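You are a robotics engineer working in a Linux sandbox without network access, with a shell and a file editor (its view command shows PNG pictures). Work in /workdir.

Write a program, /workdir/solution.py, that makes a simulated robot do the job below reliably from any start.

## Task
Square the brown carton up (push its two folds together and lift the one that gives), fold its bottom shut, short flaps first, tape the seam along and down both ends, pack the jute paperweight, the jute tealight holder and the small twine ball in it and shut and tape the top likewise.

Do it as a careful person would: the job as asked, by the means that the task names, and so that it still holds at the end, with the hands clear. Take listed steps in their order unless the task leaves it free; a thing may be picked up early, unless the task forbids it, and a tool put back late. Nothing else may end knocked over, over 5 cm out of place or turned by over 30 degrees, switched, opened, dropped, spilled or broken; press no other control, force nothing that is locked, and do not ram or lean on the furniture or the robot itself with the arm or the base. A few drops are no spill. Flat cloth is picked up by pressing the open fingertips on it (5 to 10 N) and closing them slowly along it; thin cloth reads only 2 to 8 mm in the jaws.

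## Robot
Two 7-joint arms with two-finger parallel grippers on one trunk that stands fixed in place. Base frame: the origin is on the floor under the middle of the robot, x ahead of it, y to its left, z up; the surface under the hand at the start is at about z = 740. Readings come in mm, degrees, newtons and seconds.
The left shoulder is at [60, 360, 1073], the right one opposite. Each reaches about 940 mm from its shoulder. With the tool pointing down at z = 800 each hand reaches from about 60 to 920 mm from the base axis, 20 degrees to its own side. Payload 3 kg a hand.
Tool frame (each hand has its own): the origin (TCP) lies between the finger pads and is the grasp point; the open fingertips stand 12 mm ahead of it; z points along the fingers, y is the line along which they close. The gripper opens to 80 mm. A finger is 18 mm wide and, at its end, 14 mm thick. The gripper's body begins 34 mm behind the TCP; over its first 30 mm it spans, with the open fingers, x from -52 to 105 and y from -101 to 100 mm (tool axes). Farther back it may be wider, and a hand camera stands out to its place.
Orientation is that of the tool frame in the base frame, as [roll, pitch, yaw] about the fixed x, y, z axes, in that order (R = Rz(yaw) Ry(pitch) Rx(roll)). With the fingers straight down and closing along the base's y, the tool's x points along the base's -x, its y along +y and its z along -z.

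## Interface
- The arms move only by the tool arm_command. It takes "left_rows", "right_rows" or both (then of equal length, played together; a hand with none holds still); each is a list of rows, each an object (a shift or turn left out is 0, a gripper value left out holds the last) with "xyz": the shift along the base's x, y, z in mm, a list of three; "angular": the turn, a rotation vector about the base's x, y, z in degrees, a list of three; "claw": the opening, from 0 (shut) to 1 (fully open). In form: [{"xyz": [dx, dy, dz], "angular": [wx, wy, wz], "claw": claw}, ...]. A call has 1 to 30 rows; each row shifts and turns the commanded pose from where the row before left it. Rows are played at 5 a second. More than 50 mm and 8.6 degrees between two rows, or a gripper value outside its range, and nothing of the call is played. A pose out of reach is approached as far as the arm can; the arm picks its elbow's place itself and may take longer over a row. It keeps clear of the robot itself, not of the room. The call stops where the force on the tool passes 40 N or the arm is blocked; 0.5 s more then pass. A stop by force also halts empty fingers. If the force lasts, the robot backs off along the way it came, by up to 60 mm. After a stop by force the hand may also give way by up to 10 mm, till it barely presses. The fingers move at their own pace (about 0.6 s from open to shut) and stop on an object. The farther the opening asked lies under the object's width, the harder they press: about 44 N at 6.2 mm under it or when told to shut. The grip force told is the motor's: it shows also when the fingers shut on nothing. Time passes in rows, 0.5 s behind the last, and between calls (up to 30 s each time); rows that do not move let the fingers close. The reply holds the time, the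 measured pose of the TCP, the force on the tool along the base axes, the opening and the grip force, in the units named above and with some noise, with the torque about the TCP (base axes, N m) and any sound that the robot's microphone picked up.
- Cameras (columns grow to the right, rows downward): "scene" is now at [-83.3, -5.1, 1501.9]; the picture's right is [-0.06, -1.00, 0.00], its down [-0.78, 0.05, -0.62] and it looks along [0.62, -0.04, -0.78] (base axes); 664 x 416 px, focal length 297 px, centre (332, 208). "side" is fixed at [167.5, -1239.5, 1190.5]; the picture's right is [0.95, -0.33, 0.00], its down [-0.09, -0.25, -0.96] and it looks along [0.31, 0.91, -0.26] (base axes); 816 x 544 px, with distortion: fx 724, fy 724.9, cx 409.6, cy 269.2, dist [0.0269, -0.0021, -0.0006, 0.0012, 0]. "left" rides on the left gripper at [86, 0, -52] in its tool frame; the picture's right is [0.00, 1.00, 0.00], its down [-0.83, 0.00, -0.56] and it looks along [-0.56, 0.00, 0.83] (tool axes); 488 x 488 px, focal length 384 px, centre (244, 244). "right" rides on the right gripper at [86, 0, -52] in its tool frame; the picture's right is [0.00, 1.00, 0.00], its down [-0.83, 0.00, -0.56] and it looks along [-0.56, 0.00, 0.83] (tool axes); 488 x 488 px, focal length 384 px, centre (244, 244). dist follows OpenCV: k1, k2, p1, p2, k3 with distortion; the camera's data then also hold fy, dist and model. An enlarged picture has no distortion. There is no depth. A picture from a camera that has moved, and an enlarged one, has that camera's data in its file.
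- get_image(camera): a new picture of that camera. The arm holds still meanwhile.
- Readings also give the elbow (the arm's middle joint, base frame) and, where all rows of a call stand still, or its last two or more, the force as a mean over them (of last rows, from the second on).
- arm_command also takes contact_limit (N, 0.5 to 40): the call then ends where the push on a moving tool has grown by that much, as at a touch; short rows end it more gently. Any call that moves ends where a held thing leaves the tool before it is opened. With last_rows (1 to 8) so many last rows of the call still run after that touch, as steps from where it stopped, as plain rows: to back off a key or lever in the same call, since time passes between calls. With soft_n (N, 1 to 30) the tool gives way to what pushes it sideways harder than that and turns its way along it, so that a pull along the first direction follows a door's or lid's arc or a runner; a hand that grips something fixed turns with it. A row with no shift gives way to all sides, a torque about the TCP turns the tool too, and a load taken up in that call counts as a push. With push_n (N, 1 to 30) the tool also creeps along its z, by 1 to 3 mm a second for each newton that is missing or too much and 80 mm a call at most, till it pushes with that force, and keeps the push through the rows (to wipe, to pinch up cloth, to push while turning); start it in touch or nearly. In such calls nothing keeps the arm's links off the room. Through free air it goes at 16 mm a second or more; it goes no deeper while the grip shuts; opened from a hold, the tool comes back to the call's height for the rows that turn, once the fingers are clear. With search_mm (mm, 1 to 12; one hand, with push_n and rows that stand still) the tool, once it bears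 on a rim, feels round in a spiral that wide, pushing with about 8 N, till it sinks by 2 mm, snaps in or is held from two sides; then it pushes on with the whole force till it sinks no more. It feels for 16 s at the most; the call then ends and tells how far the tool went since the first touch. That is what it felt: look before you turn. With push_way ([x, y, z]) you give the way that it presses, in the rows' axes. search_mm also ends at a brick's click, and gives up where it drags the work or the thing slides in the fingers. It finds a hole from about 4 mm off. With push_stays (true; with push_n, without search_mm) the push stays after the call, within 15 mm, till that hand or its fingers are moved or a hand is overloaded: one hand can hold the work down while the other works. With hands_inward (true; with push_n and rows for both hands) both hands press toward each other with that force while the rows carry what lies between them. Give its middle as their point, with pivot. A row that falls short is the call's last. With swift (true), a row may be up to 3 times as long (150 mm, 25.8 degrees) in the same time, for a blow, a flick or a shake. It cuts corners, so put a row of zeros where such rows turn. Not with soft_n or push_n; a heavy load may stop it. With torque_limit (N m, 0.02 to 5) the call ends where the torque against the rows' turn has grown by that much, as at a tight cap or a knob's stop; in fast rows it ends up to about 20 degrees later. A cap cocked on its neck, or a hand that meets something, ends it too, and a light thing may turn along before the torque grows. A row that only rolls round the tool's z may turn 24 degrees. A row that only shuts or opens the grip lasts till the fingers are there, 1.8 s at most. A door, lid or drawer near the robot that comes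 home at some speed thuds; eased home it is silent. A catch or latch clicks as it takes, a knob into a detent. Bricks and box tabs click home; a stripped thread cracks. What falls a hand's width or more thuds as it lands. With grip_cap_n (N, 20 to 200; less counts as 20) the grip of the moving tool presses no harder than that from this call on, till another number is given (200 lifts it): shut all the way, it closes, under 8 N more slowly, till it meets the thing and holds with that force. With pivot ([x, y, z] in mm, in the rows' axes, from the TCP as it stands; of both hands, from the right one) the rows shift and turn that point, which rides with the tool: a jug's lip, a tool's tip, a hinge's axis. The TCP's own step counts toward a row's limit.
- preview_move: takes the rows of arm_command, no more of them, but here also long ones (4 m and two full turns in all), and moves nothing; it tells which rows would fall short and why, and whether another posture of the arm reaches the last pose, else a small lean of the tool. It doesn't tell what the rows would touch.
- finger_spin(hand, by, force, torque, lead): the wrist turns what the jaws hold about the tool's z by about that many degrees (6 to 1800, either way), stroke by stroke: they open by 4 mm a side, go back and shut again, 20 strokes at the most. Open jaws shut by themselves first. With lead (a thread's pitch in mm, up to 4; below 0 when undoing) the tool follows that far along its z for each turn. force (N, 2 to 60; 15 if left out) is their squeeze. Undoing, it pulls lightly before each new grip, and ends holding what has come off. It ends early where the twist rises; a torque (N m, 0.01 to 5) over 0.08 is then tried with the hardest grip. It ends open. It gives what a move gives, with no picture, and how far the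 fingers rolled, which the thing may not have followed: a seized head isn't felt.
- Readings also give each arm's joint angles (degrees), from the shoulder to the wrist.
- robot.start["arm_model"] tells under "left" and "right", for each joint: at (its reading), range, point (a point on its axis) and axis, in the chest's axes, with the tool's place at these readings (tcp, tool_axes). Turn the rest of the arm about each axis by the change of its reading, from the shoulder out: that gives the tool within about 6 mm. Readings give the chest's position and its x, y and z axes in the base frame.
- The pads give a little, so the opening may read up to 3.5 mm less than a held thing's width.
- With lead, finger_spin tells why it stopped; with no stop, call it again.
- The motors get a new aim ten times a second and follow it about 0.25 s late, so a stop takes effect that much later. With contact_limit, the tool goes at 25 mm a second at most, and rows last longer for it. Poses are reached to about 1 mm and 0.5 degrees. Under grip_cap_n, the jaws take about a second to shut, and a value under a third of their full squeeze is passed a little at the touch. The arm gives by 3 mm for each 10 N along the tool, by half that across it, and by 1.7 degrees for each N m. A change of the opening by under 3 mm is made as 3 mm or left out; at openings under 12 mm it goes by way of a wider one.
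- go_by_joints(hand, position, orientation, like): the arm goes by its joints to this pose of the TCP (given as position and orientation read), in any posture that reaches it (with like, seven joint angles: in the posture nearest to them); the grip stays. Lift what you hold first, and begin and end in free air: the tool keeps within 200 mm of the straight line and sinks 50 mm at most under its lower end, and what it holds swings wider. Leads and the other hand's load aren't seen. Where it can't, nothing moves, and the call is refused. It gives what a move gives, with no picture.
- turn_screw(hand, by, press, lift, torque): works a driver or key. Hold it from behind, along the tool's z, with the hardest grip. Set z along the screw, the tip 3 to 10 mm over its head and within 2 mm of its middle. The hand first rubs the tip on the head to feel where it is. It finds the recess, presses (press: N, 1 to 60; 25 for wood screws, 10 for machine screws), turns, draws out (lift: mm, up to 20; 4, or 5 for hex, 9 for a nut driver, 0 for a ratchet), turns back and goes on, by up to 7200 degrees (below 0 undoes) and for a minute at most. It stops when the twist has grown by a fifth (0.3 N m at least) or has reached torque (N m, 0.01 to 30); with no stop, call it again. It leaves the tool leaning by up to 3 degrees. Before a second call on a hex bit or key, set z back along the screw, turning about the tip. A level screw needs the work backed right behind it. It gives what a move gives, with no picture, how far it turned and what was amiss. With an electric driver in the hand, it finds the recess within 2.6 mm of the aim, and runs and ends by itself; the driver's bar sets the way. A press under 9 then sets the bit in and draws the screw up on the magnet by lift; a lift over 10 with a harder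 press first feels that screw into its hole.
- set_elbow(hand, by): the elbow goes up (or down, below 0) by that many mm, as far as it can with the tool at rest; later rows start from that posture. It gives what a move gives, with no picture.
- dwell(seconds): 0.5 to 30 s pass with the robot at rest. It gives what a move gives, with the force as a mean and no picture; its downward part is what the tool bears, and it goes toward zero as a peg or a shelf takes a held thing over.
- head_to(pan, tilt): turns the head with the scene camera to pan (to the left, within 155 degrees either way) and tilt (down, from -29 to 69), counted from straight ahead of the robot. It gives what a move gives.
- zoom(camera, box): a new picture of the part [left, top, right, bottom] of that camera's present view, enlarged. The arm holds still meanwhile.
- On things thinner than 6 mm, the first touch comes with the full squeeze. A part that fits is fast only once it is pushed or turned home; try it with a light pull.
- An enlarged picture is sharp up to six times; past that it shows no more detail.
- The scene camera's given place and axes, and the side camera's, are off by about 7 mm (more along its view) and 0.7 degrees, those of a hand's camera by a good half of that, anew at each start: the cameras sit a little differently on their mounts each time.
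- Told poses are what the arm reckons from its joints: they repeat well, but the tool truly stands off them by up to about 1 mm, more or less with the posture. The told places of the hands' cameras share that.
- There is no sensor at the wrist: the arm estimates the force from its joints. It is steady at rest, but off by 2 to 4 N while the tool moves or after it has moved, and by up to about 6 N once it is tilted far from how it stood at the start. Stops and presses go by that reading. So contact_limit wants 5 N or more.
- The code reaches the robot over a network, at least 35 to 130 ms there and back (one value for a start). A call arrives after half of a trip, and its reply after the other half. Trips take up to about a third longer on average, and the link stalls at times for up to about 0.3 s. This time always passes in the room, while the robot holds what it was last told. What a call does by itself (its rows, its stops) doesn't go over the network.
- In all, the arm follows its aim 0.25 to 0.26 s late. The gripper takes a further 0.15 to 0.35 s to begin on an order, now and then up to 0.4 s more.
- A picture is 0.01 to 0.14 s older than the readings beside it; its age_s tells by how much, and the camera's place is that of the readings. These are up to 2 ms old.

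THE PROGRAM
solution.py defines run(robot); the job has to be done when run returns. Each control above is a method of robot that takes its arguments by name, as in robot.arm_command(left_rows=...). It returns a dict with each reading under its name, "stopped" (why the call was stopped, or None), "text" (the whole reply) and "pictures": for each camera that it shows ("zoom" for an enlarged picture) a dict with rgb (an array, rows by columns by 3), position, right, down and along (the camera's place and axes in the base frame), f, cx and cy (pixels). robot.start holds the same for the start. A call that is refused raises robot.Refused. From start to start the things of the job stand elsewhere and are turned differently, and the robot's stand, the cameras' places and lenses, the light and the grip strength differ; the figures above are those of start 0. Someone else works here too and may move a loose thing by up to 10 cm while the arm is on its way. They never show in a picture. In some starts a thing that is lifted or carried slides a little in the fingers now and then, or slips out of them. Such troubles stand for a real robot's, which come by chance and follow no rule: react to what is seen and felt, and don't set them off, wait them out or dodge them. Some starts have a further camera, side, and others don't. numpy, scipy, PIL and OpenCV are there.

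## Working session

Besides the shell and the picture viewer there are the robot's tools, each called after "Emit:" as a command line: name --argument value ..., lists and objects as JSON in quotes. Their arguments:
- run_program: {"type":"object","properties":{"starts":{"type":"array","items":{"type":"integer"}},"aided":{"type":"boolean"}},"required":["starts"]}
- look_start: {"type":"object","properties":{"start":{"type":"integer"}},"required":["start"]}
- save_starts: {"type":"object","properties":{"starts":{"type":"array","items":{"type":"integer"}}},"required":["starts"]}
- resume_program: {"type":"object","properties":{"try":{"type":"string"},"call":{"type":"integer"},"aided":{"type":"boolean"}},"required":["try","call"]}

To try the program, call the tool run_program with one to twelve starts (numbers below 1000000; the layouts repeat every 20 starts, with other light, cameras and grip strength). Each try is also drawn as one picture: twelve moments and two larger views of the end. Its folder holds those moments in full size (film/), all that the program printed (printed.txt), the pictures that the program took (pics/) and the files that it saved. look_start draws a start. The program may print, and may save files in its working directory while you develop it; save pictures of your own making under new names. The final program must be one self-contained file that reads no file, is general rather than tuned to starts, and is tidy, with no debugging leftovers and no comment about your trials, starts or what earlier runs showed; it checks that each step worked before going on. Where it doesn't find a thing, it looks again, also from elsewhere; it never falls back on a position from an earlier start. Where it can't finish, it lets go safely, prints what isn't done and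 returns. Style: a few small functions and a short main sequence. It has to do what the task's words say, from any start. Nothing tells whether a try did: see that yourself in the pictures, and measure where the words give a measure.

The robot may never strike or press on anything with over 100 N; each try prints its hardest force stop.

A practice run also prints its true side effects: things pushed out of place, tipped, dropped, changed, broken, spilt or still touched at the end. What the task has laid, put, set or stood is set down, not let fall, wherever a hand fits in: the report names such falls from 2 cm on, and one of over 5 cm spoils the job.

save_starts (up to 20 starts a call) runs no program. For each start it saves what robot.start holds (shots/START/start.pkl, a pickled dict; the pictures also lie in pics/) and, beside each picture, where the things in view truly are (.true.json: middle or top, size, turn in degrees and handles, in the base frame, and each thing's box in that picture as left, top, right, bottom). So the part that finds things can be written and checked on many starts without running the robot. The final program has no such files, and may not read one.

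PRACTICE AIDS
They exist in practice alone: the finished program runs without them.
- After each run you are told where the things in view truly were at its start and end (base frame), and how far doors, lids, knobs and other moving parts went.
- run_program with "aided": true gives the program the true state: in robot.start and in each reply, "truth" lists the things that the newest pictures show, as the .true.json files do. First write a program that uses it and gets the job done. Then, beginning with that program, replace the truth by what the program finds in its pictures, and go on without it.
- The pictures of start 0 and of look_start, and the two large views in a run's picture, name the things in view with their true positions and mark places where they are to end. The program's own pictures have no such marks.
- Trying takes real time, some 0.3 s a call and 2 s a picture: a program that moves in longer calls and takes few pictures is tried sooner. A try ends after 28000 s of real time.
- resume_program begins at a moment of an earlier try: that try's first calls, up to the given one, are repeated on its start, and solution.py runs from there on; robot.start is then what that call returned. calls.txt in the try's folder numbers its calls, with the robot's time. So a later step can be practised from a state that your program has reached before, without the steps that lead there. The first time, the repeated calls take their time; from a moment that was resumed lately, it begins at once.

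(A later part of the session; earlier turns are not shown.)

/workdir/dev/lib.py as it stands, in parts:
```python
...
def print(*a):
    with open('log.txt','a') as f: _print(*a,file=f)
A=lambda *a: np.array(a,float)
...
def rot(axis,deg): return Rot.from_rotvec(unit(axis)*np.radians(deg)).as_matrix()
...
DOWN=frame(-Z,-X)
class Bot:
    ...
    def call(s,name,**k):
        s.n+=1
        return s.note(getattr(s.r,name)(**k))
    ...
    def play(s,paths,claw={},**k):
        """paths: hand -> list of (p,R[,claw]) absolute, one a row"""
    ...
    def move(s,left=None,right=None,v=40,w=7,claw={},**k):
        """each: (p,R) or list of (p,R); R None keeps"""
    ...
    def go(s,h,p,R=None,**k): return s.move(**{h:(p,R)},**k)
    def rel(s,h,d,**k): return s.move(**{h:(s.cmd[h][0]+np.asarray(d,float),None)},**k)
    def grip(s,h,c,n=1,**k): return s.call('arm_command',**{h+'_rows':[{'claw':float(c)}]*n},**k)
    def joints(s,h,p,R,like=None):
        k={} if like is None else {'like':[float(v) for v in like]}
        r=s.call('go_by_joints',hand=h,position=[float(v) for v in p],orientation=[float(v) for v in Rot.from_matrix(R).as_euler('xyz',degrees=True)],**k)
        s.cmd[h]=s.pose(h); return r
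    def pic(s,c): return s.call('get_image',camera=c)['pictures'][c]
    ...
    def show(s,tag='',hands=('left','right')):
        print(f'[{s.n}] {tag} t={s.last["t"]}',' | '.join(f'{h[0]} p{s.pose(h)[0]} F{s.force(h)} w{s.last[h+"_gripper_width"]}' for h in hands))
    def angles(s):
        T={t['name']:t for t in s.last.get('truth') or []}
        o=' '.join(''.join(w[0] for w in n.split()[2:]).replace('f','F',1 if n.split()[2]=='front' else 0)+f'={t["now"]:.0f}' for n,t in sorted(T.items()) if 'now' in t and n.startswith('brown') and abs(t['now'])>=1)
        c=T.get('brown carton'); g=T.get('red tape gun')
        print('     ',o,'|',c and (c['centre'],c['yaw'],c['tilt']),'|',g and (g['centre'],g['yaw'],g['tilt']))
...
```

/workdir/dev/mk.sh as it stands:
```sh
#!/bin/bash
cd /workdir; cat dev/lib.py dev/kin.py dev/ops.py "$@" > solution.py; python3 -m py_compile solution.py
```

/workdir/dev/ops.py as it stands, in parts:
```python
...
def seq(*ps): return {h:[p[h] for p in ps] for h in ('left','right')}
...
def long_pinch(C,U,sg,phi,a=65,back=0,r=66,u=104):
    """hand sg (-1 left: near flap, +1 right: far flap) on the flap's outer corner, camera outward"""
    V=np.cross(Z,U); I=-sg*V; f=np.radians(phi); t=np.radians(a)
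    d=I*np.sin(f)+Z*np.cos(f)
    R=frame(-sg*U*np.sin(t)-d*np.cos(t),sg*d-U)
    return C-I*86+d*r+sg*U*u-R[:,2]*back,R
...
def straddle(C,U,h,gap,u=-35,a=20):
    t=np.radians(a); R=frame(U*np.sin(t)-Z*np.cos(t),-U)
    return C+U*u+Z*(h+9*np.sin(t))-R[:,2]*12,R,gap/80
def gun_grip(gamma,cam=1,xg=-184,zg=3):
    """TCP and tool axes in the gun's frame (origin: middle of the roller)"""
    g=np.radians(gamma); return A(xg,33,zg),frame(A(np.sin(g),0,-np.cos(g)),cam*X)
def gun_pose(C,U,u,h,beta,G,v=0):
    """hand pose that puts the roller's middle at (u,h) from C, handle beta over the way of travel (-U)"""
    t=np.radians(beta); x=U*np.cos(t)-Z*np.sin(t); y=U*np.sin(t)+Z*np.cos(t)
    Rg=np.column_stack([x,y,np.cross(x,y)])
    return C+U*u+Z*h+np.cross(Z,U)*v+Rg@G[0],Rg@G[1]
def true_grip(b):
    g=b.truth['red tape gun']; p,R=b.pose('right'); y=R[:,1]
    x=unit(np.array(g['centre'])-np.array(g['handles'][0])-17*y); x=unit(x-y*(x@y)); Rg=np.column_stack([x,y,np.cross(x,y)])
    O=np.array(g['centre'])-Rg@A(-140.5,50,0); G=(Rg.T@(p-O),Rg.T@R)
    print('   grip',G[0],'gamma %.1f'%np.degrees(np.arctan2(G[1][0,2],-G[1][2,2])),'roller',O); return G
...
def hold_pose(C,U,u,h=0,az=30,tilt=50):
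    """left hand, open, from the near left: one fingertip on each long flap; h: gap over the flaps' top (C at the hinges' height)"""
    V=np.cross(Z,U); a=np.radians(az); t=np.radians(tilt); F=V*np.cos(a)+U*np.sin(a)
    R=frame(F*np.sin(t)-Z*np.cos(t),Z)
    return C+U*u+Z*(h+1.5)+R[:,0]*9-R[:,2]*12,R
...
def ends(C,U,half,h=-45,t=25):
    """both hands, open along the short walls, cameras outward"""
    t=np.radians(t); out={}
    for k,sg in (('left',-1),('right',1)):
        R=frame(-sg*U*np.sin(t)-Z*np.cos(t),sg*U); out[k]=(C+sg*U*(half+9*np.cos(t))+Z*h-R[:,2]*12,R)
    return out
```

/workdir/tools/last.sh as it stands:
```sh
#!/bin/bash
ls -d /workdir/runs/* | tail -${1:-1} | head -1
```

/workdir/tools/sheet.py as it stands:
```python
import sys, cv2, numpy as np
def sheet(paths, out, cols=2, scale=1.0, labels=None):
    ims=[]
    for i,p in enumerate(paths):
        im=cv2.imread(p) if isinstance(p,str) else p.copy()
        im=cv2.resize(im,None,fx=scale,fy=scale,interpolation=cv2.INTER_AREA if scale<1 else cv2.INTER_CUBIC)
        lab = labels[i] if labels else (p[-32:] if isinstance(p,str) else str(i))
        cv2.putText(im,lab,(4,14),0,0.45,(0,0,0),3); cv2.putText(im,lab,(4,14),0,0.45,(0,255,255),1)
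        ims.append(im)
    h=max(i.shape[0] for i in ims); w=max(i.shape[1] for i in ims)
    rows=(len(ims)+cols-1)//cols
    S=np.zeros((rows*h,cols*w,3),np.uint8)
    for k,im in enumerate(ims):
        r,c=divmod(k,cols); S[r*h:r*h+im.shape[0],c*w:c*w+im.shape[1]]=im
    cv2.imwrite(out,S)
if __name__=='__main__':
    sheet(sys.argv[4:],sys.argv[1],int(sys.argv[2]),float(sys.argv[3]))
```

```bash
cd /workdir && for n in 5 8 9 12 13 21; do echo "=== e$n"; cat dev/e$n.py; done; cat tools/off.py; cat tools/lg.sh; ls runs | tail -15
```

```text
=== e5
def run(robot):
    b=Bot(robot)
    c=b.truth['brown carton']; O=np.array(c['centre']); O[2]=740
    U=rot(Z,c['yaw'])@X; V=np.cross(Z,U)
    P=lambda u,v,z: O+U*u+V*v+Z*z
    def hand(sg,u,h,a,back=0):
        a=np.radians(a); z=sg*U*np.sin(a)-Z*np.cos(a); x=sg*U*np.cos(a)+Z*np.sin(a)
        return P(u,0,h)-(12-back)*z-9*x,frame(z,-U)
    b.move(left=hand(1,-135,200,0),right=hand(-1,305,200,0),claw={'left':.8,'right':.8}); b.show()
    b.move(left=hand(1,-135,20,0),right=hand(-1,305,20,0),v=40)
    b.move(left=hand(1,-125,1,0),right=hand(-1,293,2,0),v=10)
    gap=lambda:(b.pose('left')[0]-b.pose('right')[0])@-U-18
    for f in (12,18,22,26,30,30):
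        k=dict(hands_inward=True,push_n=f)
        r=b.call('arm_command',left_rows=[{}]*6,right_rows=[{'xyz':[0,0,.5]}]*6,**k); b.show(f); b.angles(); print(gap())
    r=b.call('arm_command',left_rows=[{}]*10,right_rows=[{'xyz':[0,0,3]}]*10,hands_inward=True,push_n=10); b.show(f); b.angles(); print(gap())
    for h in b.cmd: b.cmd[h]=b.pose(h)
    def state(th):
        T=[2,20,40,60,90,110,135,150]
        al=np.interp(th,T,[0,0,-5,-15,-25,-32,-38,-38]); aL=np.interp(th,T,[0,8,15,20,25,32,45,58]); aR=np.interp(th,T,[0,5,10,15,15,15,15,15])
        hinge=A(np.interp(th,T,[120,125,140,150,160,160,160,160]),3)
        e=lambda d:A(np.cos(np.radians(d)),np.sin(np.radians(d)))
        L=hinge-240*e(al); R=hinge+170*e(al+th)
        return hand(1,L[0],L[1]+1.5,aL,3),hand(-1,R[0],R[1]+1,aR,7)
    for th in (20,30,45,60,75,90,105,120,135,120,105,90,75,60,45):
        L,R=state(th); b.move(left=L,right=R,v=8,w=4); b.show(th); b.angles()
        if th in (90,135): b.pic('side')
    b.call('dwell',seconds=20); b.angles(); b.pic('side')
=== e8
def run(robot):
    b=Bot(robot)
    O=A(550,-213,740); U=rot(Z,-83)@X; V=np.cross(Z,U); th=np.radians(75)
    e=U*np.cos(th)+Z*np.sin(th); t=np.radians(45)
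    R=frame(V*np.cos(t)-e*np.sin(t),-e)
    p=O-U*118.5+Z*2+e*125-V*(133-10)
    b.move(left=(b.cmd['left'][0]-U*30+Z*200,None),right=(b.cmd['right'][0]+U*60+Z*200,None),claw={'left':.5,'right':0})
    b.move(left=(p-R[:,2]*60+Z*130,DOWN),right=(A(480,-480,1080),DOWN)); b.show(); print(b.last['left_joint angles'])
    b.go('left',p-R[:,2]*60,R); b.show(); print(b.last['left_joint angles']); b.pic('left')
    b.go('left',p,R,v=15); b.show(); b.angles(); b.pic('side')
    b.grip('left',0); b.show(); b.angles()
    piv=O+V*136; goal=A(560,-190,740); U2=-Y
    path=[]
    for s in np.linspace(0,1,19)[1:]:
        Q=rot(Z,-7*s)@rot(U,-90*s)
        if (Q@-V)[2]<0: Q=rot(Z,-7*s)@rot(U,90*s)
        pv=piv*(1-s)+(goal-X*82+Y*22)*s+Z*4*min(1,5*s)
        path.append((pv+Q@(p-piv),Q@R))
    for i in (0,6,12):
        b.move(left=path[i:i+6],v=25); b.show(); b.angles(); print(b.last['left_joint angles']); b.pic('side')
    b.rel('left',-Z*4,v=2); b.show(); b.angles()
    b.grip('left',.4); b.angles()
    b.rel('left',-path[-1][1][:,2]*50); b.go('left',A(520,100,1150),DOWN); b.angles(); b.pic('scene')
    for t in b.last['truth']:
        if 'wall' in t['name'] or 'bottom' in t['name']: print(t['name'][13:],t.get('centre'),t.get('pivot'))
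=== e9
def run(robot):
    b=Bot(robot)
    L=A(607,-70,923); Rr=A(627,-313,923); e=unit(A(689-607,-93+70,0))
    R=frame(-Z,-e)
    b.move(left=(L+Z*170,R),right=(Rr+Z*170,R),claw={'right':.5,'left':.5})
    b.move(left=(L+Z*66,R),right=(Rr+Z*66,R),v=20)
    b.call('arm_command',left_rows=[{'claw':0}],right_rows=[{'claw':0}]); b.show(); b.angles()
    U=-Y; V=X; C=A(540,-190,923); L2=C-U*118.5; R2=C+U*118.5
    b.move(left=[(L+Z*71,R),(L2+Z*71,DOWN),(L2+Z*66,DOWN)],right=[(Rr+Z*71,R),(R2+Z*71,DOWN),(R2+Z*66,DOWN)],v=15); b.call('dwell',seconds=1); b.show(); b.angles()
    b.grip('right',.4); b.go('right',R2+Z*130); b.go('right',A(480,-520,1100)); b.angles()
    def T(): print('   torque',b.last['left_wrist_torque'],b.truth['brown carton left bottom flap']['pivot'])
    T()
    for ph in (5,10,20,30,40,50):
        Q=rot(V,ph)
        if (Q@Z)@U<0: Q=rot(V,-ph)
        b.go('left',L2+Q@Z*66,Q@DOWN,w=3); b.call('dwell',seconds=.5); b.show(ph,['left']); b.angles(); T()
    b.pic('side')
    b.grip('left',.6); b.angles(); b.rel('left',Q@Z*45+Z*20); b.go('left',L2+Z*200+U*50,DOWN,claw={'left':0}); b.angles()
    b.call('dwell',seconds=10); b.angles(); T(); b.pic('left')
=== e12
def run(robot):
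    b=Bot(robot)
    U=-Y; V=X; C=A(539,-191.5,923)
    b.grip('left',.4); b.rel('left',Z*70)
    def both(u,h): return {k:(C+sg*U*(u+47)+V*22+Z*(h+12),DOWN) for k,sg in (('left',-1),('right',1))}
    b.move(**both(150,150),claw={'left':1,'right':1}); b.move(**both(145,62)); b.show(); b.angles()
    b.move(**seq(both(128,62),both(110,60),both(90,54),both(76,44)),v=8); b.show(); b.angles()
    b.move(**seq(both(68,25),both(66,0)),v=8); b.show(); b.angles(); b.pic('side')
    for hold in (0,0,10,30,30):
        b.move(**seq(both(68,-15),both(74,-32)),v=8); b.show(hold); b.angles()
        if hold: b.call('dwell',seconds=hold); b.show()
        b.move(**seq(both(66,0),both(66,45)),v=15); b.angles()
    b.move(**both(120,170)); b.call('dwell',seconds=20); b.angles(); b.pic('scene')
=== e13
def run(robot):
    b=Bot(robot)
    U=-Y; V=X; C=A(538,-188.5,927)
    J=lambda:print(b.last['left_joint angles'],b.last['right_joint angles'])
    RA=frame(-Z*np.cos(np.radians(30))-V*.5,-V)
    hold=lambda h:(C-V*12+Z*(h+4.5)-RA[:,2]*12,RA)
    lp=lambda sg,*a,**k: long_pinch(C,U,sg,*a,**k)
    b.move(left=lp(-1,0,back=70),claw={'left':.4,'right':1})
    b.move(right=[hold(130)]); b.move(right=[hold(30),hold(-8)],v=20); b.show(); b.angles(); J()
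    b.move(left=lp(-1,0),v=20); b.grip('left',0); b.show(); b.angles(); b.pic('side')
    b.move(left=[lp(-1,p) for p in range(0,46,5)]); b.show(); b.angles(); b.pic('side')
    b.move(right=[(hold(0)[0]+V*15+Z*30,None),(hold(0)[0]+V*25+Z*140,None),(C+U*200+Z*200,DOWN)]); b.show(); b.angles()
    b.move(right=lp(1,0,back=70),claw={'right':.4}); b.move(right=lp(1,0),v=20); b.grip('right',0); b.show(); b.angles()
    b.move(right=[lp(1,p) for p in range(0,46,5)]); b.show(); b.angles(); J()
    b.move(left=[lp(-1,p) for p in range(45,76,5)],right=[lp(1,p) for p in range(45,76,5)]); b.show(); b.angles(); J(); b.pic('side')
    b.call('dwell',seconds=6)
    b.move(left=[lp(-1,p) for p in range(75,44,-5)],right=[lp(1,p) for p in range(75,44,-5)]); b.show(); b.angles()
    b.call('arm_command',left_rows=[{'claw':.2}],right_rows=[{'claw':.2}])
    b.move(left=lp(-1,45,back=50),right=lp(1,45,back=50)); b.angles()
    b.move(left=straddle(C,U,120,80)[:2],right=(A(450,-500,1100),DOWN),claw={'left':1}); b.angles()
    b.move(left=straddle(C,U,52,80)[:2],v=20)
    b.play({'left':[straddle(C,U,72*np.cos(np.radians(p))+1.5,2*(86-72*np.sin(np.radians(p)))+3) for p in (45,50,55,60,65,70,75,80,85,90,93)]}); b.show(); b.angles(); b.pic('side'); b.pic('left')
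=== e21
def run(robot):
    b=Bot(robot)
    U0=rot(Z,-91)@X; C0=A(540,-188,927); C=A(480,-200,927); U=rot(Z,-105)@X; V=np.cross(Z,U)
    w=lambda C,U,half,h=-45: pair(U,C+Z*h,half,0,55)
    b.move(left=long_pinch(C0,U0,-1,45,back=160),right=long_pinch(C0,U0,1,45,back=160)); b.move(**w(C0,U0,240,50)); b.angles()
    b.move(**seq(w(C0,U0,170,20),w(C0,U0,135)),claw={'left':1,'right':1}); b.move(**w(C0,U0,122),v=4); b.call('dwell',seconds=.5); b.show('squeeze'); b.angles()
    b.move(**seq(*[w(C0+(C-C0)*s,rot(Z,-14*s)@U0,122) for s in np.linspace(0,1,6)[1:]]),v=15); b.call('dwell',seconds=.5); b.show('turned'); b.angles(); b.pic('side')
    b.move(**seq(w(C,U,135),w(C,U,190,40)),v=20); b.angles()
    def st(h,gap=80): return straddle(C,-U,h,gap,u=-70,a=25)
    b.move(right=[st(120)[:2]]); b.move(right=st(52)[:2],v=20)
    b.play({'right':[st(72*np.cos(np.radians(p))+1.5,2*(86-72*np.sin(np.radians(p)))+3) for p in (45,50,55,60,65,70,75,80,85,90,93)]}); b.show('right holds'); b.angles()
    b.move(left=hold_pose(C+A(-60,80,60),U,-30)); 
    b.move(left=hold_pose(C,U,-20,10)); b.move(left=hold_pose(C,U,-20,-2),v=4); b.show('left holds'); b.angles(); b.pic('side')
    b.rel('right',Z*40); b.show(); b.angles()
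    O=A(623.5,-617,769); G=gun_grip(14,-1,-182,4); p=O+G[0]; R=G[1]
    b.move(right=[(A(480,-400,1020),None),(p+Z*110,R)],claw={'right':.55}); b.go('right',p,v=20); b.grip('right',0); b.call('dwell',seconds=.5); b.show('gun',['right'])
    b.rel('right',Z*150); b.pic('side'); true_grip(b); print(b.last['right_joint angles'],b.last['left_joint angles'])
    P=gun_pose(C,-U,-230,60,60,G); b.move(right=P); true_grip(b); print(b.last['right_joint angles']); b.pic('side')
    P=gun_pose(C-V*-60,-U,0,130,84,G); b.move(right=P); true_grip(b); print(b.last['right_joint angles']); b.pic('side')
import pickle,sys
exec(open('/workdir/dev/lib.py').read()); exec(open('/workdir/dev/kin.py').read())
print=_print
S0=pickle.load(open('/workdir/shots/0/start.pkl','rb'))
ARM={h:Arm(S0,h) for h in ('left','right')}
def report(h,p,R,tag='',n=14,top=3):
    a=ARM[h]; sols=a.best(np.asarray(p,float),R,n)
    print(tag,h,np.asarray(p),'z',R[:,2],'x',R[:,0])
    for q in sols[:top]:
        _,_,P,_=a.fk(q); print('    m=%.0f'%a.margin(q).min(),np.round(q).astype(int),'elbow',np.round(P[3]).astype(int),'wrist',np.round(P[5]).astype(int))
def track(h,path,q,null=1.0):
    a=ARM[h]; ms=[]; qs=[]
    for p,R in path:
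        q,e=a.ik(p,R,q,iters=15,null=null); ms.append(a.margin(q).min() if e<2 else -e); qs.append(q)
    return np.array(ms),np.array(qs)
#!/bin/bash
d=${1:-$(/workdir/tools/last.sh)}
sed -e 's/ | (\[4[0-9.]*, -5.*//' -e 's/ | None$//' -e 's/ w[0-9.]* |/ |/' -e "s/ [A-Za-z]*f=-\?[12]\b//g" -e "s/ bw=[0-9]*//" -e "s/ rw=[0-9]*//" -e 's/  */ /g' -e 's/\.0,/,/g' $d/log.txt | cut -c1-170
023_start0
024_start0
025_start0
026_start0
027_start0
028_start1
028_start2
028_start3
028_start4
028_start5
028_start6
028_start7
028_start8
029_start0
030_start0
```

View /workdir/start0/pics/000_scene.png

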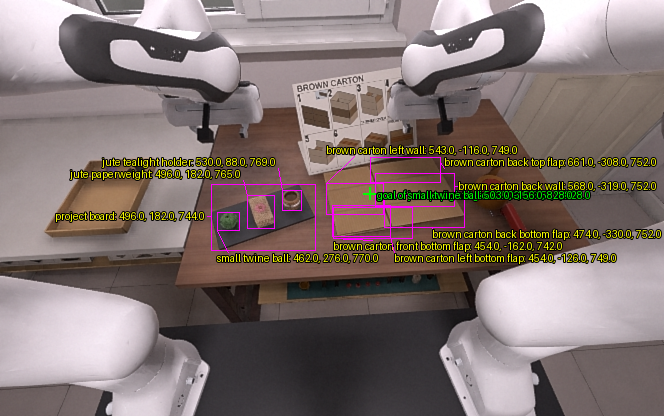

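View /workdir/start0/pics/000_side.png

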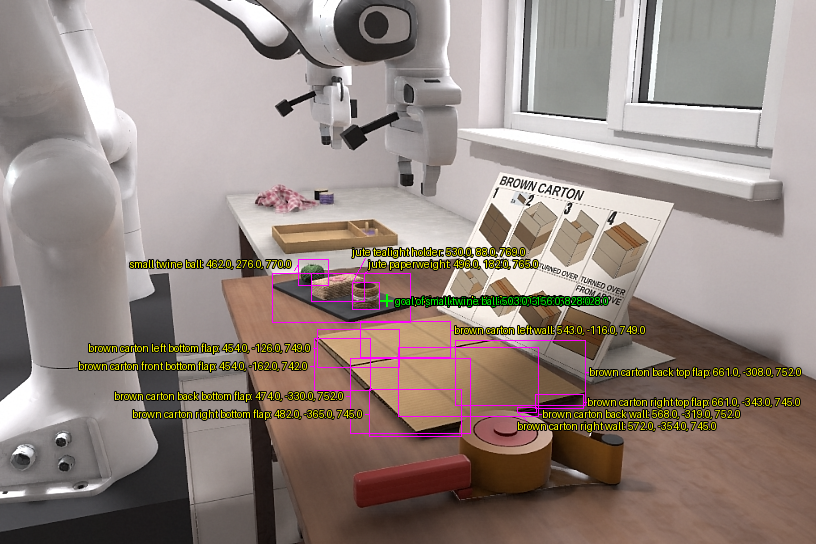

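```bash
cd /workdir && cat > dev/e22.py <<'EOF'
def run(robot):
    b=Bot(robot)
    J=lambda:print(b.last['left_joint angles'],b.last['right_joint angles'])
    U0=rot(Z,-91)@X; C0=A(540,-188,927); C=A(480,-200,927); U=rot(Z,-105)@X; V=np.cross(Z,U)
    b.move(left=long_pinch(C0,U0,-1,45,back=160),right=long_pinch(C0,U0,1,45,back=160))
    b.move(left=straddle(C0,U0,130,80)[:2],right=ends(C0,U0,260,40)['right'],claw={'left':1,'right':1})
    b.move(left=straddle(C0,U0,52,80)[:2],v=20)
    b.play({'left':[straddle(C0,U0,72*np.cos(np.radians(p))+1.5,2*(86-72*np.sin(np.radians(p)))+3) for p in (45,50,55,60,65,70,75,80,85,90,93,96)]}); b.show('shut'); b.angles()
    b.call('dwell',seconds=10)
    b.move(left=straddle(C0,U0,110,80)[:2],claw={'left':1},v=20); b.angles()
    b.move(**seq(ends(C0,U0,200,110),ends(C0,U0,160,-20),ends(C0,U0,132))); b.move(**ends(C0,U0,119.5),v=4); b.call('dwell',seconds=.5); b.show('squeeze'); b.angles()
    b.move(**seq(*[ends(C0+(C-C0)*s,rot(Z,-14*s)@U0,119.5) for s in np.linspace(0,1,6)[1:]]),v=15); b.call('dwell',seconds=.5); b.show('turned'); b.angles(); b.pic('side')
    b.move(**seq(ends(C,U,135),ends(C,U,180,60),ends(C,U,230,150)),v=30); b.angles(); J()
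    O=A(623.5,-617,769); G=gun_grip(14,-1,-182,4); p=O+G[0]; R=G[1]
    b.move(left=(A(400,200,1080),DOWN),right=[(p+Z*150,R)],claw={'right':.55}); b.go('right',p,v=20); b.grip('right',0); b.call('dwell',seconds=.5); b.show('gun',['right'])
    b.rel('right',Z*150); true_grip(b); J()
    b.move(right=gun_pose(C,-U,-230,90,60,G)); b.move(right=gun_pose(C,-U,0,110,84,G)); b.move(right=[gun_pose(C,-U,175,90,84,G),gun_pose(C,-U,175,-40,84,G)]); J(); b.pic('side'); true_grip(b); b.angles()
    hp=lambda h,u=10: hold_pose(C,U,u,h,az=-30,tilt=55)
    b.joints('left',A(330,100,1090),hp(0)[1],like=[37,-23,17,149,-57,62,-63]); J()
    b.move(left=hp(110)); J(); b.pic('side')
    b.move(left=hp(0),v=15); b.show(); b.angles(); J()
    b.move(left=hp(-5),v=3); b.call('dwell',seconds=.5); b.show('hold'); b.angles(); b.pic('side')
EOF
dev/mk.sh dev/e22.py
```

```text
(no output)
```

Emit:
resume_program --try "030_start0" --call 97 --aided true

```text
start 0: the program ran to its end; ended at 311 s after 29 calls; force stops 0; side effects: carton front bottom is still touched; tape gun is still touched; picture: runs/031_start0/film.png
truly, at the start (base frame, mm): brown carton middle [547.0, -151.0, 742.0], turned -83.0 degrees; jute paperweight middle [496.0, 182.0, 765.0], turned 20.0 degrees; brown carton inside top [503.0, -156.0, 828.0], turned -83.0 degrees; jute tealight holder middle [530.0, 88.0, 769.0], turned 20.0 degrees; small twine ball middle [462.0, 276.0, 770.0], turned 20.0 degrees; brown carton back bottom flap middle [474.0, -330.0, 752.0], turned to 0.0 degrees (shut 90.0, open 0.0); brown carton back wall middle [568.0, -319.0, 752.0], turned to 178.0 degrees (shut 90.0, open 0.0); brown carton right bottom flap middle [482.0, -365.0, 745.0],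 turned to -0.0 degrees (shut 90.0, open 0.0); brown carton right wall middle [572.0, -354.0, 745.0], turned to 2.0 degrees (shut 90.0, open 0.0); project board middle [496.0, 182.0, 744.0], turned 20.0 degrees; brown carton front bottom flap middle [454.0, -162.0, 742.0], turned to 0.0 degrees (shut 90.0, open 0.0); brown carton back top flap middle [661.0, -308.0, 752.0], turned to 0.0 degrees (shut 90.0, open 0.0); brown carton left bottom flap middle [454.0, -126.0, 749.0], turned to 0.0 degrees (shut 90.0, open 0.0); brown carton left wall middle [543.0, -116.0, 749.0], turned to 2.0 degrees (shut 90.0, open 0.0); brown carton right top flap middle [661.0, -343.0, 745.0], turned to -0.0 degrees (shut 90.0, open 0.0); brown carton front top flap middle [640.0, -139.0, 742.0], turned to 0.0 degrees (shut 90.0, open 0.0)
truly, at the end (base frame, mm): brown carton middle [405.0, -205.0, 876.0], turned -102.0 degrees; jute paperweight middle [496.0, 182.0, 765.0], turned 20.0 degrees; brown carton inside top [490.0, -224.0, 921.0], turned -102.0 degrees; small twine ball middle [462.0, 276.0, 770.0], turned 20.0 degrees; brown carton front bottom flap middle [448.0, -215.0, 927.0], turned to 89.5 degrees (shut 90.0, open 0.0); red tape gun middle [537.0, 1.0, 1031.0], turned 73.0 degrees; brown carton back bottom flap middle [541.0, -236.0, 953.0], turned to 52.6 degrees (shut 90.0, open 0.0); brown carton left bottom flap middle [507.0, -148.0, 923.0], turned to 89.7 degrees (shut 90.0, open 0.0); brown carton right bottom flap middle [473.0, -301.0, 923.0], turned to 89.7 degrees (shut 90.0, open 0.0); brown carton back wall middle [575.0, -244.0, 876.0], turned to 90.3 degrees (shut 90.0, open 0.0); brown carton left wall middle [517.0, -106.0, 876.0], turned to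 89.7 degrees (shut 90.0, open 0.0); brown carton right wall middle [464.0, -344.0, 876.0], turned to 89.7 degrees (shut 90.0, open 0.0); brown carton front top flap middle [406.0, -206.0, 783.0], turned to 1.3 degrees (shut 90.0, open 0.0); brown carton back top flap middle [574.0, -243.0, 783.0], turned to 1.4 degrees (shut 90.0, open 0.0); brown carton left top flap middle [517.0, -106.0, 787.0], turned to 0.0 degrees (shut 90.0, open 0.0); brown carton right top flap middle [464.0, -343.0, 787.0], turned to -0.0 degrees (shut 90.0, open 0.0)
truly, parts that move: brown carton back bottom flap turns from 90 (shut) to 0 (open) degrees: 0 at the start, 0 to 90.3 on the way, 52.6 at the end; brown carton back wall turns from 90 (shut) to 0 (open) degrees: 178 at the start, 90.3 to 178 on the way, 90.3 at the end; brown carton right bottom flap turns from 90 (shut) to 0 (open) degrees: -0 at the start, -0 to 90 on the way, 89.7 at the end; brown carton right wall turns from 90 (shut) to 0 (open) degrees: 2 at the start, 2 to 89.7 on the way, 89.7 at the end; brown carton front bottom flap turns from 90 (shut) to 0 (open) degrees: 0 at the start, 0 to 90.3 on the way, 89.5 at the end; brown carton back top flap turns from 90 (shut) to 0 (open) degrees: 0 at the start, 0 to 1.5 on the way, 1.4 at the end; brown carton left bottom flap turns from 90 (shut) to 0 (open) degrees: 0 at the start, 0 to 90 on the way, 89.7 at the end; brown carton left wall turns from 90 (shut) to 0 (open) degrees: 2 at the start, 2 to 89.7 on the way, 89.7 at the end
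```

```bash
cd /workdir && tools/lg.sh; ls runs/031_start0/pics | tail; python3 tools/sheet.py view/a.png 2 0.7 $(ls runs/031_start0/pics/*side.png | tail -4)
```

```text
[4] shut t=255.3 l p[ 539.6 -148.9 942.8] F[-1.9 0.6 14.1] | r p[ 536. -461.7 977.2] F[-0.6 0.1 -0.4] w79.8
 bbf=90 Fbf=90 lbf=90 lw=88 rbf=90 | ([453, -186, 876.0], -91, 90)
 bbf=53 Fbf=53 lbf=89 lw=88 rbf=89 | ([452, -186, 876.0], -91, 90)
[9] squeeze t=272.7 l p[541.7 -51.4 892.4] F[-0.1 10.6 -2.2] | r p[ 538.8 -324.7 892.6] F[-0.4 -9.5 -0.2] w79.8
 bbf=53 Fbf=53 lbf=88 lw=89 rbf=88 | ([449, -187, 876.0], -90, 90)
[11] turned t=276.4 l p[514.8 -67.4 892.6] F[ 3.1 11.6 -1.9] | r p[ 446.5 -331.9 892. ] F[-3.5 -9. 0. ] w79.8
 bbf=53 Fbf=48 lbf=88 lw=89 rbf=88 | ([413, -182, 876.0], -104, 90)
 bbf=53 Fbf=48 lbf=88 lw=89 rbf=88 | ([412, -182, 876.0], -104, 90)
[17.9, 2.2, 9.8, 116.2, 28.5, 59.3, -91.7] [-23, -31.6, -0.4, 148.3, 26.4, 69.2, -109.2]
[17] gun t=287.6 r p[ 441.7 -584.2 771.6] F[ 0. -1.7 1.2] w22.0
 grip [-181.2 32.5 2.2] gamma 13.7 roller [ 624.4 -617.2 919. ]
[2.1, -33.7, 21, 147.9, 13, 64.5, 13.9] [-39.3, -5.6, 9.9, 154.6, 22.4, 20.4, -49.6]
[2.2, -33.6, 21, 147.8, 13, 64.5, 13.9] [5.9, 47.3, 22.4, 66.3, 38.1, 124.5, 46.2]
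 grip [-181.5 32.9 2.4] gamma 13.4 roller [529.6 -32.4 885.9]
 bbf=53 Fbf=48 lbf=88 lw=89 rbf=88 | ([412, -182, 876.0], -104, 90) | ([537, 1, 1031.0], 72, 90)
[45.6, -39.1, 16.8, 160.9, -55.4, 54.8, -72.2] [5.9, 47.3, 22.4, 66.2, 38.1, 124.6, 46.4]
 RESYNC 24 left [-37.8 83. 9.2] t: 303.9 left_position: [435.1, -127.9, 1062.0] left_orientation: [179.7, -54.8, 15.5] left_force: [1.8, -2.2, -2.5] left_wrist_torque: [-
 SHORT 24 left 91.6 0.4 [40.3, 11.4, 26.1, 115, -68.4, 66.8, -62.2]
[40.3, 11.4, 26.1, 115, -68.4, 66.8, -62.2] [5.8, 47.3, 22.4, 66.3, 38, 124.6, 46.4]
[26] t=308.7 l p[ 472.8 -210.2 945.7] F[ 3. -0.4 6.6] | r p[ 533.2 -20.7 1069.9] F[ 0.2 1. -6.6] w22.0
 bbf=53 Fbf=87 lbf=90 lw=90 rbf=90 | ([406, -205, 876.0], -102, 90) | ([537, 1, 1031.0], 73, 90)
[103.3, 45.4, -48.7, 99.4, -33.1, 42.7, -74.1] [5.9, 47.3, 22.4, 66.3, 38, 124.6, 46.4]
[28] hold t=310.7 l p[ 472.9 -210.3 943.4] F[ 1.3 -0.1 12.7] | r p[ 533.1 -20.7 1070. ] F[ 0.1 1.1 -6.4] w22.0
 bbf=53 Fbf=90 lbf=90 lw=90 rbf=90 | ([405, -205, 876.0], -102, 90) | ([537, 1, 1031.0], 73, 90)
135_side.json
135_side.png
147_side.json
147_side.png
150_side.json
150_side.png
154_side.json
154_side.png
```

View /workdir/view/a.png

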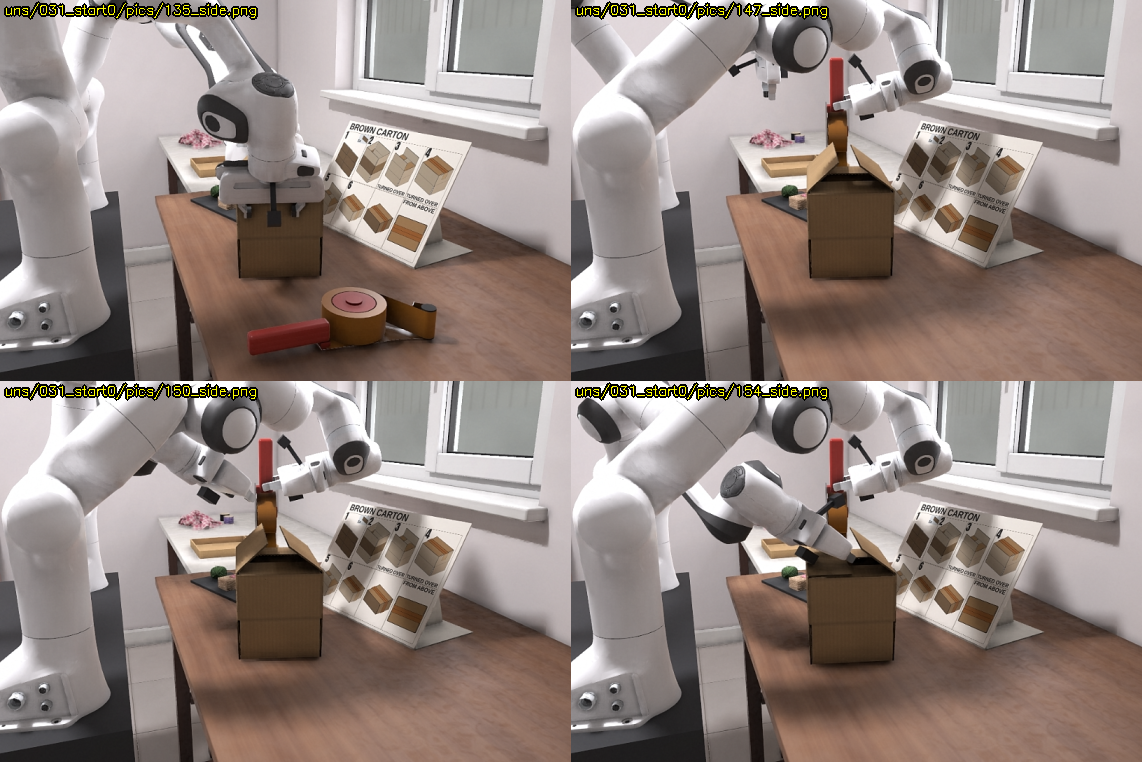

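```bash
cd /workdir && sed -n 104,127p runs/031_start0/calls.txt | cut -c1-150
grep -n "fell short\|short" runs/031_start0/printed.txt | head
```

```text
104 270.2 s arm_command
105 271.6 s arm_command
106 272.7 s dwell
107 275.4 s arm_command
108 276.4 s dwell
109 276.5 s get_image
110 278.9 s arm_command
111 282.7 s arm_command
112 284.8 s arm_command
113 286.5 s arm_command
114 287.6 s dwell
115 289.7 s arm_command
116 293.6 s arm_command
117 296.5 s arm_command
118 298.9 s arm_command
119 298.9 s get_image
120 301.8 s go_by_joints
121 303.9 s arm_command
122 303.9 s get_image
123 308.7 s arm_command
124 309.7 s arm_command
125 310.7 s dwell
126 310.8 s get_image
```

```bash
cd /workdir && cat > dev/e23.py <<'EOF'
def run(robot):
    b=Bot(robot)
    J=lambda:print(b.last['left_joint angles'],b.last['right_joint angles'])
    C=A(496.4,-203,927); U=rot(Z,-104)@X; V=np.cross(Z,U)
    G=gun_grip(13.5,-1,-181.4,2.3); gp=lambda u,h,be,v=0: gun_pose(C,-U,-u,h,be,G,-v)
    hp=lambda h,u=0: hold_pose(C,U,u,h,az=-30,tilt=55)
    b.joints('left',A(330,100,1090),hp(0)[1],like=[37,-23,17,149,-57,62,-63]); J()
    b.move(left=hp(80)); J()
    b.move(left=hp(0),v=15); b.show(); b.angles(); J()
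    b.move(left=hp(-6),v=3); b.call('dwell',seconds=.5); b.show('hold'); b.angles()
    b.move(right=gp(230,90,60,30)); b.move(right=gp(100,80,84,85));  b.move(right=gp(-50,80,84,85)); b.pic('side'); J()
    b.move(right=[gp(-175,70,84,50),gp(-175,-52,84)]); J(); b.show(); true_grip(b); b.angles()
    for u in (-138,-132,-127):
        b.move(right=gp(u,-52,84),v=8); b.call('dwell',seconds=.5); b.show(u); b.angles()
    true_grip(b); b.pic('side')
    b.move(right=gp(-127,-12,84),v=6); b.show('up'); b.angles(); true_grip(b)
    b.move(right=[gp(-126,0,84),gp(-122,7,84),gp(-115,10,84),gp(-80,10,84)],v=5); b.show('top'); b.angles(); true_grip(b); b.pic('side'); b.pic('scene'); J()
EOF
dev/mk.sh dev/e23.py
```

```text
(no output)
```

Emit:
resume_program --try "031_start0" --call 115 --aided true

```text
start 0: the program ran to its end; ended at 324 s after 21 calls; force stops 4, the hardest at 53 N; side effects: carton back bottom is still touched; carton front bottom is still touched; tape gun is still touched; picture: runs/032_start0/film.png
truly, at the start (base frame, mm): brown carton middle [547.0, -151.0, 742.0], turned -83.0 degrees; jute paperweight middle [496.0, 182.0, 765.0], turned 20.0 degrees; brown carton inside top [503.0, -156.0, 828.0], turned -83.0 degrees; jute tealight holder middle [530.0, 88.0, 769.0], turned 20.0 degrees; small twine ball middle [462.0, 276.0, 770.0], turned 20.0 degrees; brown carton back bottom flap middle [474.0, -330.0, 752.0], turned to 0.0 degrees (shut 90.0, open 0.0); brown carton back wall middle [568.0, -319.0, 752.0], turned to 178.0 degrees (shut 90.0, open 0.0); brown carton right bottom flap middle [482.0, -365.0, 745.0], turned to -0.0 degrees (shut 90.0, open 0.0); brown carton right wall middle [572.0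, -354.0, 745.0], turned to 2.0 degrees (shut 90.0, open 0.0); project board middle [496.0, 182.0, 744.0], turned 20.0 degrees; brown carton front bottom flap middle [454.0, -162.0, 742.0], turned to 0.0 degrees (shut 90.0, open 0.0); brown carton back top flap middle [661.0, -308.0, 752.0], turned to 0.0 degrees (shut 90.0, open 0.0); brown carton left bottom flap middle [454.0, -126.0, 749.0], turned to 0.0 degrees (shut 90.0, open 0.0); brown carton left wall middle [543.0, -116.0, 749.0], turned to 2.0 degrees (shut 90.0, open 0.0); brown carton right top flap middle [661.0, -343.0, 745.0], turned to -0.0 degrees (shut 90.0, open 0.0); brown carton front top flap middle [640.0, -139.0, 742.0], turned to 0.0 degrees (shut 90.0, open 0.0)
truly, at the end (base frame, mm): brown carton middle [380.0, -210.0, 876.0], turned -107.0 degrees; jute paperweight middle [496.0, 182.0, 765.0], turned 20.0 degrees; brown carton inside top [464.0, -235.0, 921.0], turned -107.0 degrees; jute tealight holder middle [530.0, 87.0, 769.0], turned 20.0 degrees; small twine ball middle [462.0, 276.0, 770.0], turned 20.0 degrees; brown carton left bottom flap middle [484.0, -163.0, 923.0], turned to 89.7 degrees (shut 90.0, open 0.0); brown carton back bottom flap middle [504.0, -254.0, 931.0], turned to 85.3 degrees (shut 90.0, open 0.0); red tape gun middle [528.0, -93.0, 1088.0], turned 34.0 degrees; brown carton front bottom flap middle [422.0, -223.0, 929.0], turned to 87.8 degrees (shut 90.0, open 0.0); brown carton back wall middle [545.0, -266.0, 876.0], turned to 92.3 degrees (shut 90.0, open 0.0); brown carton left wall middle [498.0, -122.0, 876.0], turned to 87.7 degrees (shut 90.0, open 0.0); brown carton right bottom flap middle [441.0, -314.0, 923.0], turned to 89.6 degrees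 (shut 90.0, open 0.0); brown carton right wall middle [427.0, -355.0, 876.0], turned to 87.7 degrees (shut 90.0, open 0.0); brown carton back top flap middle [545.0, -267.0, 783.0], turned to -0.1 degrees (shut 90.0, open 0.0); brown carton front top flap middle [381.0, -210.0, 783.0], turned to 0.9 degrees (shut 90.0, open 0.0); brown carton right top flap middle [427.0, -355.0, 787.0], turned to -0.0 degrees (shut 90.0, open 0.0)
truly, parts that move: brown carton back bottom flap turns from 90 (shut) to 0 (open) degrees: 0 at the start, 0 to 90.3 on the way, 85.3 at the end; brown carton back wall turns from 90 (shut) to 0 (open) degrees: 178 at the start, 91.3 to 178 on the way, 92.3 at the end; brown carton right bottom flap turns from 90 (shut) to 0 (open) degrees: -0 at the start, -0 to 90 on the way, 89.6 at the end; brown carton right wall turns from 90 (shut) to 0 (open) degrees: 2 at the start, 2 to 88.7 on the way, 87.7 at the end; brown carton front bottom flap turns from 90 (shut) to 0 (open) degrees: 0 at the start, 0 to 90.3 on the way, 87.8 at the end; brown carton back top flap turns from 90 (shut) to 0 (open) degrees: 0 at the start, -1 to 1.4 on the way, -0.1 at the end; brown carton left bottom flap turns from 90 (shut) to 0 (open) degrees: 0 at the start, 0 to 90 on the way, 89.7 at the end; brown carton left wall turns from 90 (shut) to 0 (open) degrees: 2 at the start, 2 to 88.7 on the way, 87.7 at the end
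```

```bash
cd /workdir && tools/lg.sh; d=$(tools/last.sh); python3 tools/sheet.py view/a.png 2 0.7 $(ls $d/pics/*side.png | tail -3) $(ls $d/pics/*scene.png | tail -1)
```

```text
[45.9, -38.3, 16.7, 160.2, -54.7, 55.9, -71.9] [-39.2, -5.7, 9.8, 154.7, 22.8, 20.1, -50.0]
[44.8, 31.1, 23.5, 93.1, -73.3, 71.8, -64.0] [-39.2, -5.7, 9.8, 154.7, 22.8, 20.1, -50.0]
[3] t=296.6 l p[ 492.2 -204.8 947.2] F[ 3.4 -0.8 6.3] | r p[ 443.1 -584.4 921.5] F[ 0.1 -0.1 -3.5] w22.0
 bbf=85 Fbf=88 lbf=90 lw=89 rbf=90 | ([395, -181, 876.0], -102, 90)
[46.1, 37.1, 21.3, 94, -77.6, 68.8, -56.8] [-39.2, -5.7, 9.8, 154.7, 22.8, 20.1, -50.0]
 SHORT 4 left 6.9 1.0 [45.8, 37.2, 21.3, 94.1, -77.4, 68.2, -56.7]
[5] hold t=298.6 l p[ 492.5 -205. 943.6] F[ 4.7 0.6 12.7] | r p[ 443.1 -584.3 921.6] F[ 0.2 0.1 -3.6] w22.0
 bbf=88 Fbf=90 lbf=90 lw=89 rbf=90 | ([395, -181, 876.0], -102, 90)
 RESYNC 8 right [ -7.4 -18.8 -0.7] t: 308.9 left_position: [492.3, -205.3, 943.5] left_orientation: [178.7, -54.3, 17.2] left_force: [3.5, 0.6, 11.1] left_wrist_torque: [
 SHORT 8 right 20.2 0.5 [-11.9, 73.9, 82.3, 27.2, 5.5, 149.3, 81.8]
[45.8, 37.2, 21.3, 94.1, -77.4, 68.1, -56.9] [-11.9, 73.9, 82.3, 27.2, 5.5, 149.3, 81.8]
 RESYNC 10 right [ 43.7 -136.4 129.4] t: 309.8 left_position: [492.3, -205.5, 943.5] left_orientation: [178.7, -54.3, 17.1] left_force: [3.7, 0.5, 10.9] left_wrist_torque
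 SHORT 10 right 193.0 0.5 [-10.1, 73.9, 81.8, 27.5, 5.7, 147.1, 81.9]
[45.8, 37.2, 21.3, 94.1, -77.4, 68, -56.9] [-10.1, 73.9, 81.8, 27.5, 5.7, 147.1, 81.9]
[10] t=309.8 l p[ 492.3 -205.5 943.5] F[ 3.7 0.5 10.9] | r p[ 588. -156.7 1188.3] F[-0.7 2.1 -6.4] w22.0
 grip [-180.9 32.5 2.5] gamma 13.7 roller [ 582.6 -168.5 1004.9]
 bbf=89 Fbf=90 Ftf=3 lbf=90 lw=89 rbf=90 | ([395, -181, 876.0], -102, 90) | ([591, -135, 1150.0], 76, 90)
 STOP 11 stopped in row 16 (right hand): the force on the tool passed its limit at 50 N (the readings are from after th
[12] -138 t=314.6 l p[ 491.4 -205.3 943.8] F[ 1.5 -1. 1.1] | r p[ 553.6 -90.3 1124.1] F[ 0.2 -0.2 2.7] w22.0
 bbf=90 Fbf=90 Ftf=3 lbf=90 lw=89 rbf=90 | ([394, -181, 876.0], -102, 90) | ([558, -70, 1086.0], 61, 89)
 STOP 13 stopped in row 4 (right hand): the force on the tool passed its limit at 53 N (the readings are from after the
[14] -132 t=316.9 l p[ 490. -206. 944.7] F[ 1.2 -0.6 0.6] | r p[ 548.9 -83.2 1123.1] F[-0.5 1.2 -1.4] w22.0
 bbf=90 Fbf=89 Ftf=3 lbf=90 lw=89 rbf=90 | ([394, -181, 876.0], -102, 90) | ([554, -63, 1087.0], 48, 87)
 STOP 15 stopped in row 4 (right hand): the force on the tool passed its limit at 48 N (the readings are from after the
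[16] -127 t=319.3 l p[ 489.7 -206. 945.2] F[ 2.5 -1.9 0.6] | r p[ 544.4 -77.4 1122. ] F[ 1.2 0.2 -1.5] w22.0
 bbf=90 Fbf=89 Ftf=4 lbf=90 lw=89 rbf=90 | ([392, -180, 876.0], -102, 90) | ([550, -58, 1086.0], 38, 87)
 grip [-178.1 33. 1.4] gamma 10.2 roller [549. -96.5 941.9]
 STOP 18 stopped in row 5 (right hand): the force on the tool passed its limit at 49 N (the readings are from after the
[18] up t=320.9 l p[ 489.5 -206.9 946.5] F[ 2.5 -1.5 2.9] | r p[ 535.9 -67.5 1118.5] F[-0.6 1.5 -5.6] w22.0
 bbf=86 Fbf=88 Ftf=3 lbf=90 lw=88 rbf=90 | ([394, -181, 876.0], -102, 90) | ([542, -48, 1084.0], 28, 84)
 grip [-176.6 32.7 1.9] gamma 8.7 roller [544.8 -87.6 940.2]
[19] top t=324.1 l p[ 489.7 -206.3 946.4] F[ 1.6 -2.5 2.1] | r p[ 521.6 -113.3 1122.1] F[-0.4 3.9 -3.7] w22.0
 bbf=85 Fbf=88 lbf=90 lw=88 rbf=90 | ([380, -210, 876.0], -107, 90) | ([528, -93, 1088.0], 34, 85)
 grip [-176.6 32.5 2. ] gamma 8.4 roller [ 532.1 -129.8 943.5]
[45.8, 36.9, 21.6, 94.1, -76.6, 68.1, -57.9] [-32.5, 65.6, 78.8, 78.1, 7.4, 120.2, 69.5]
```

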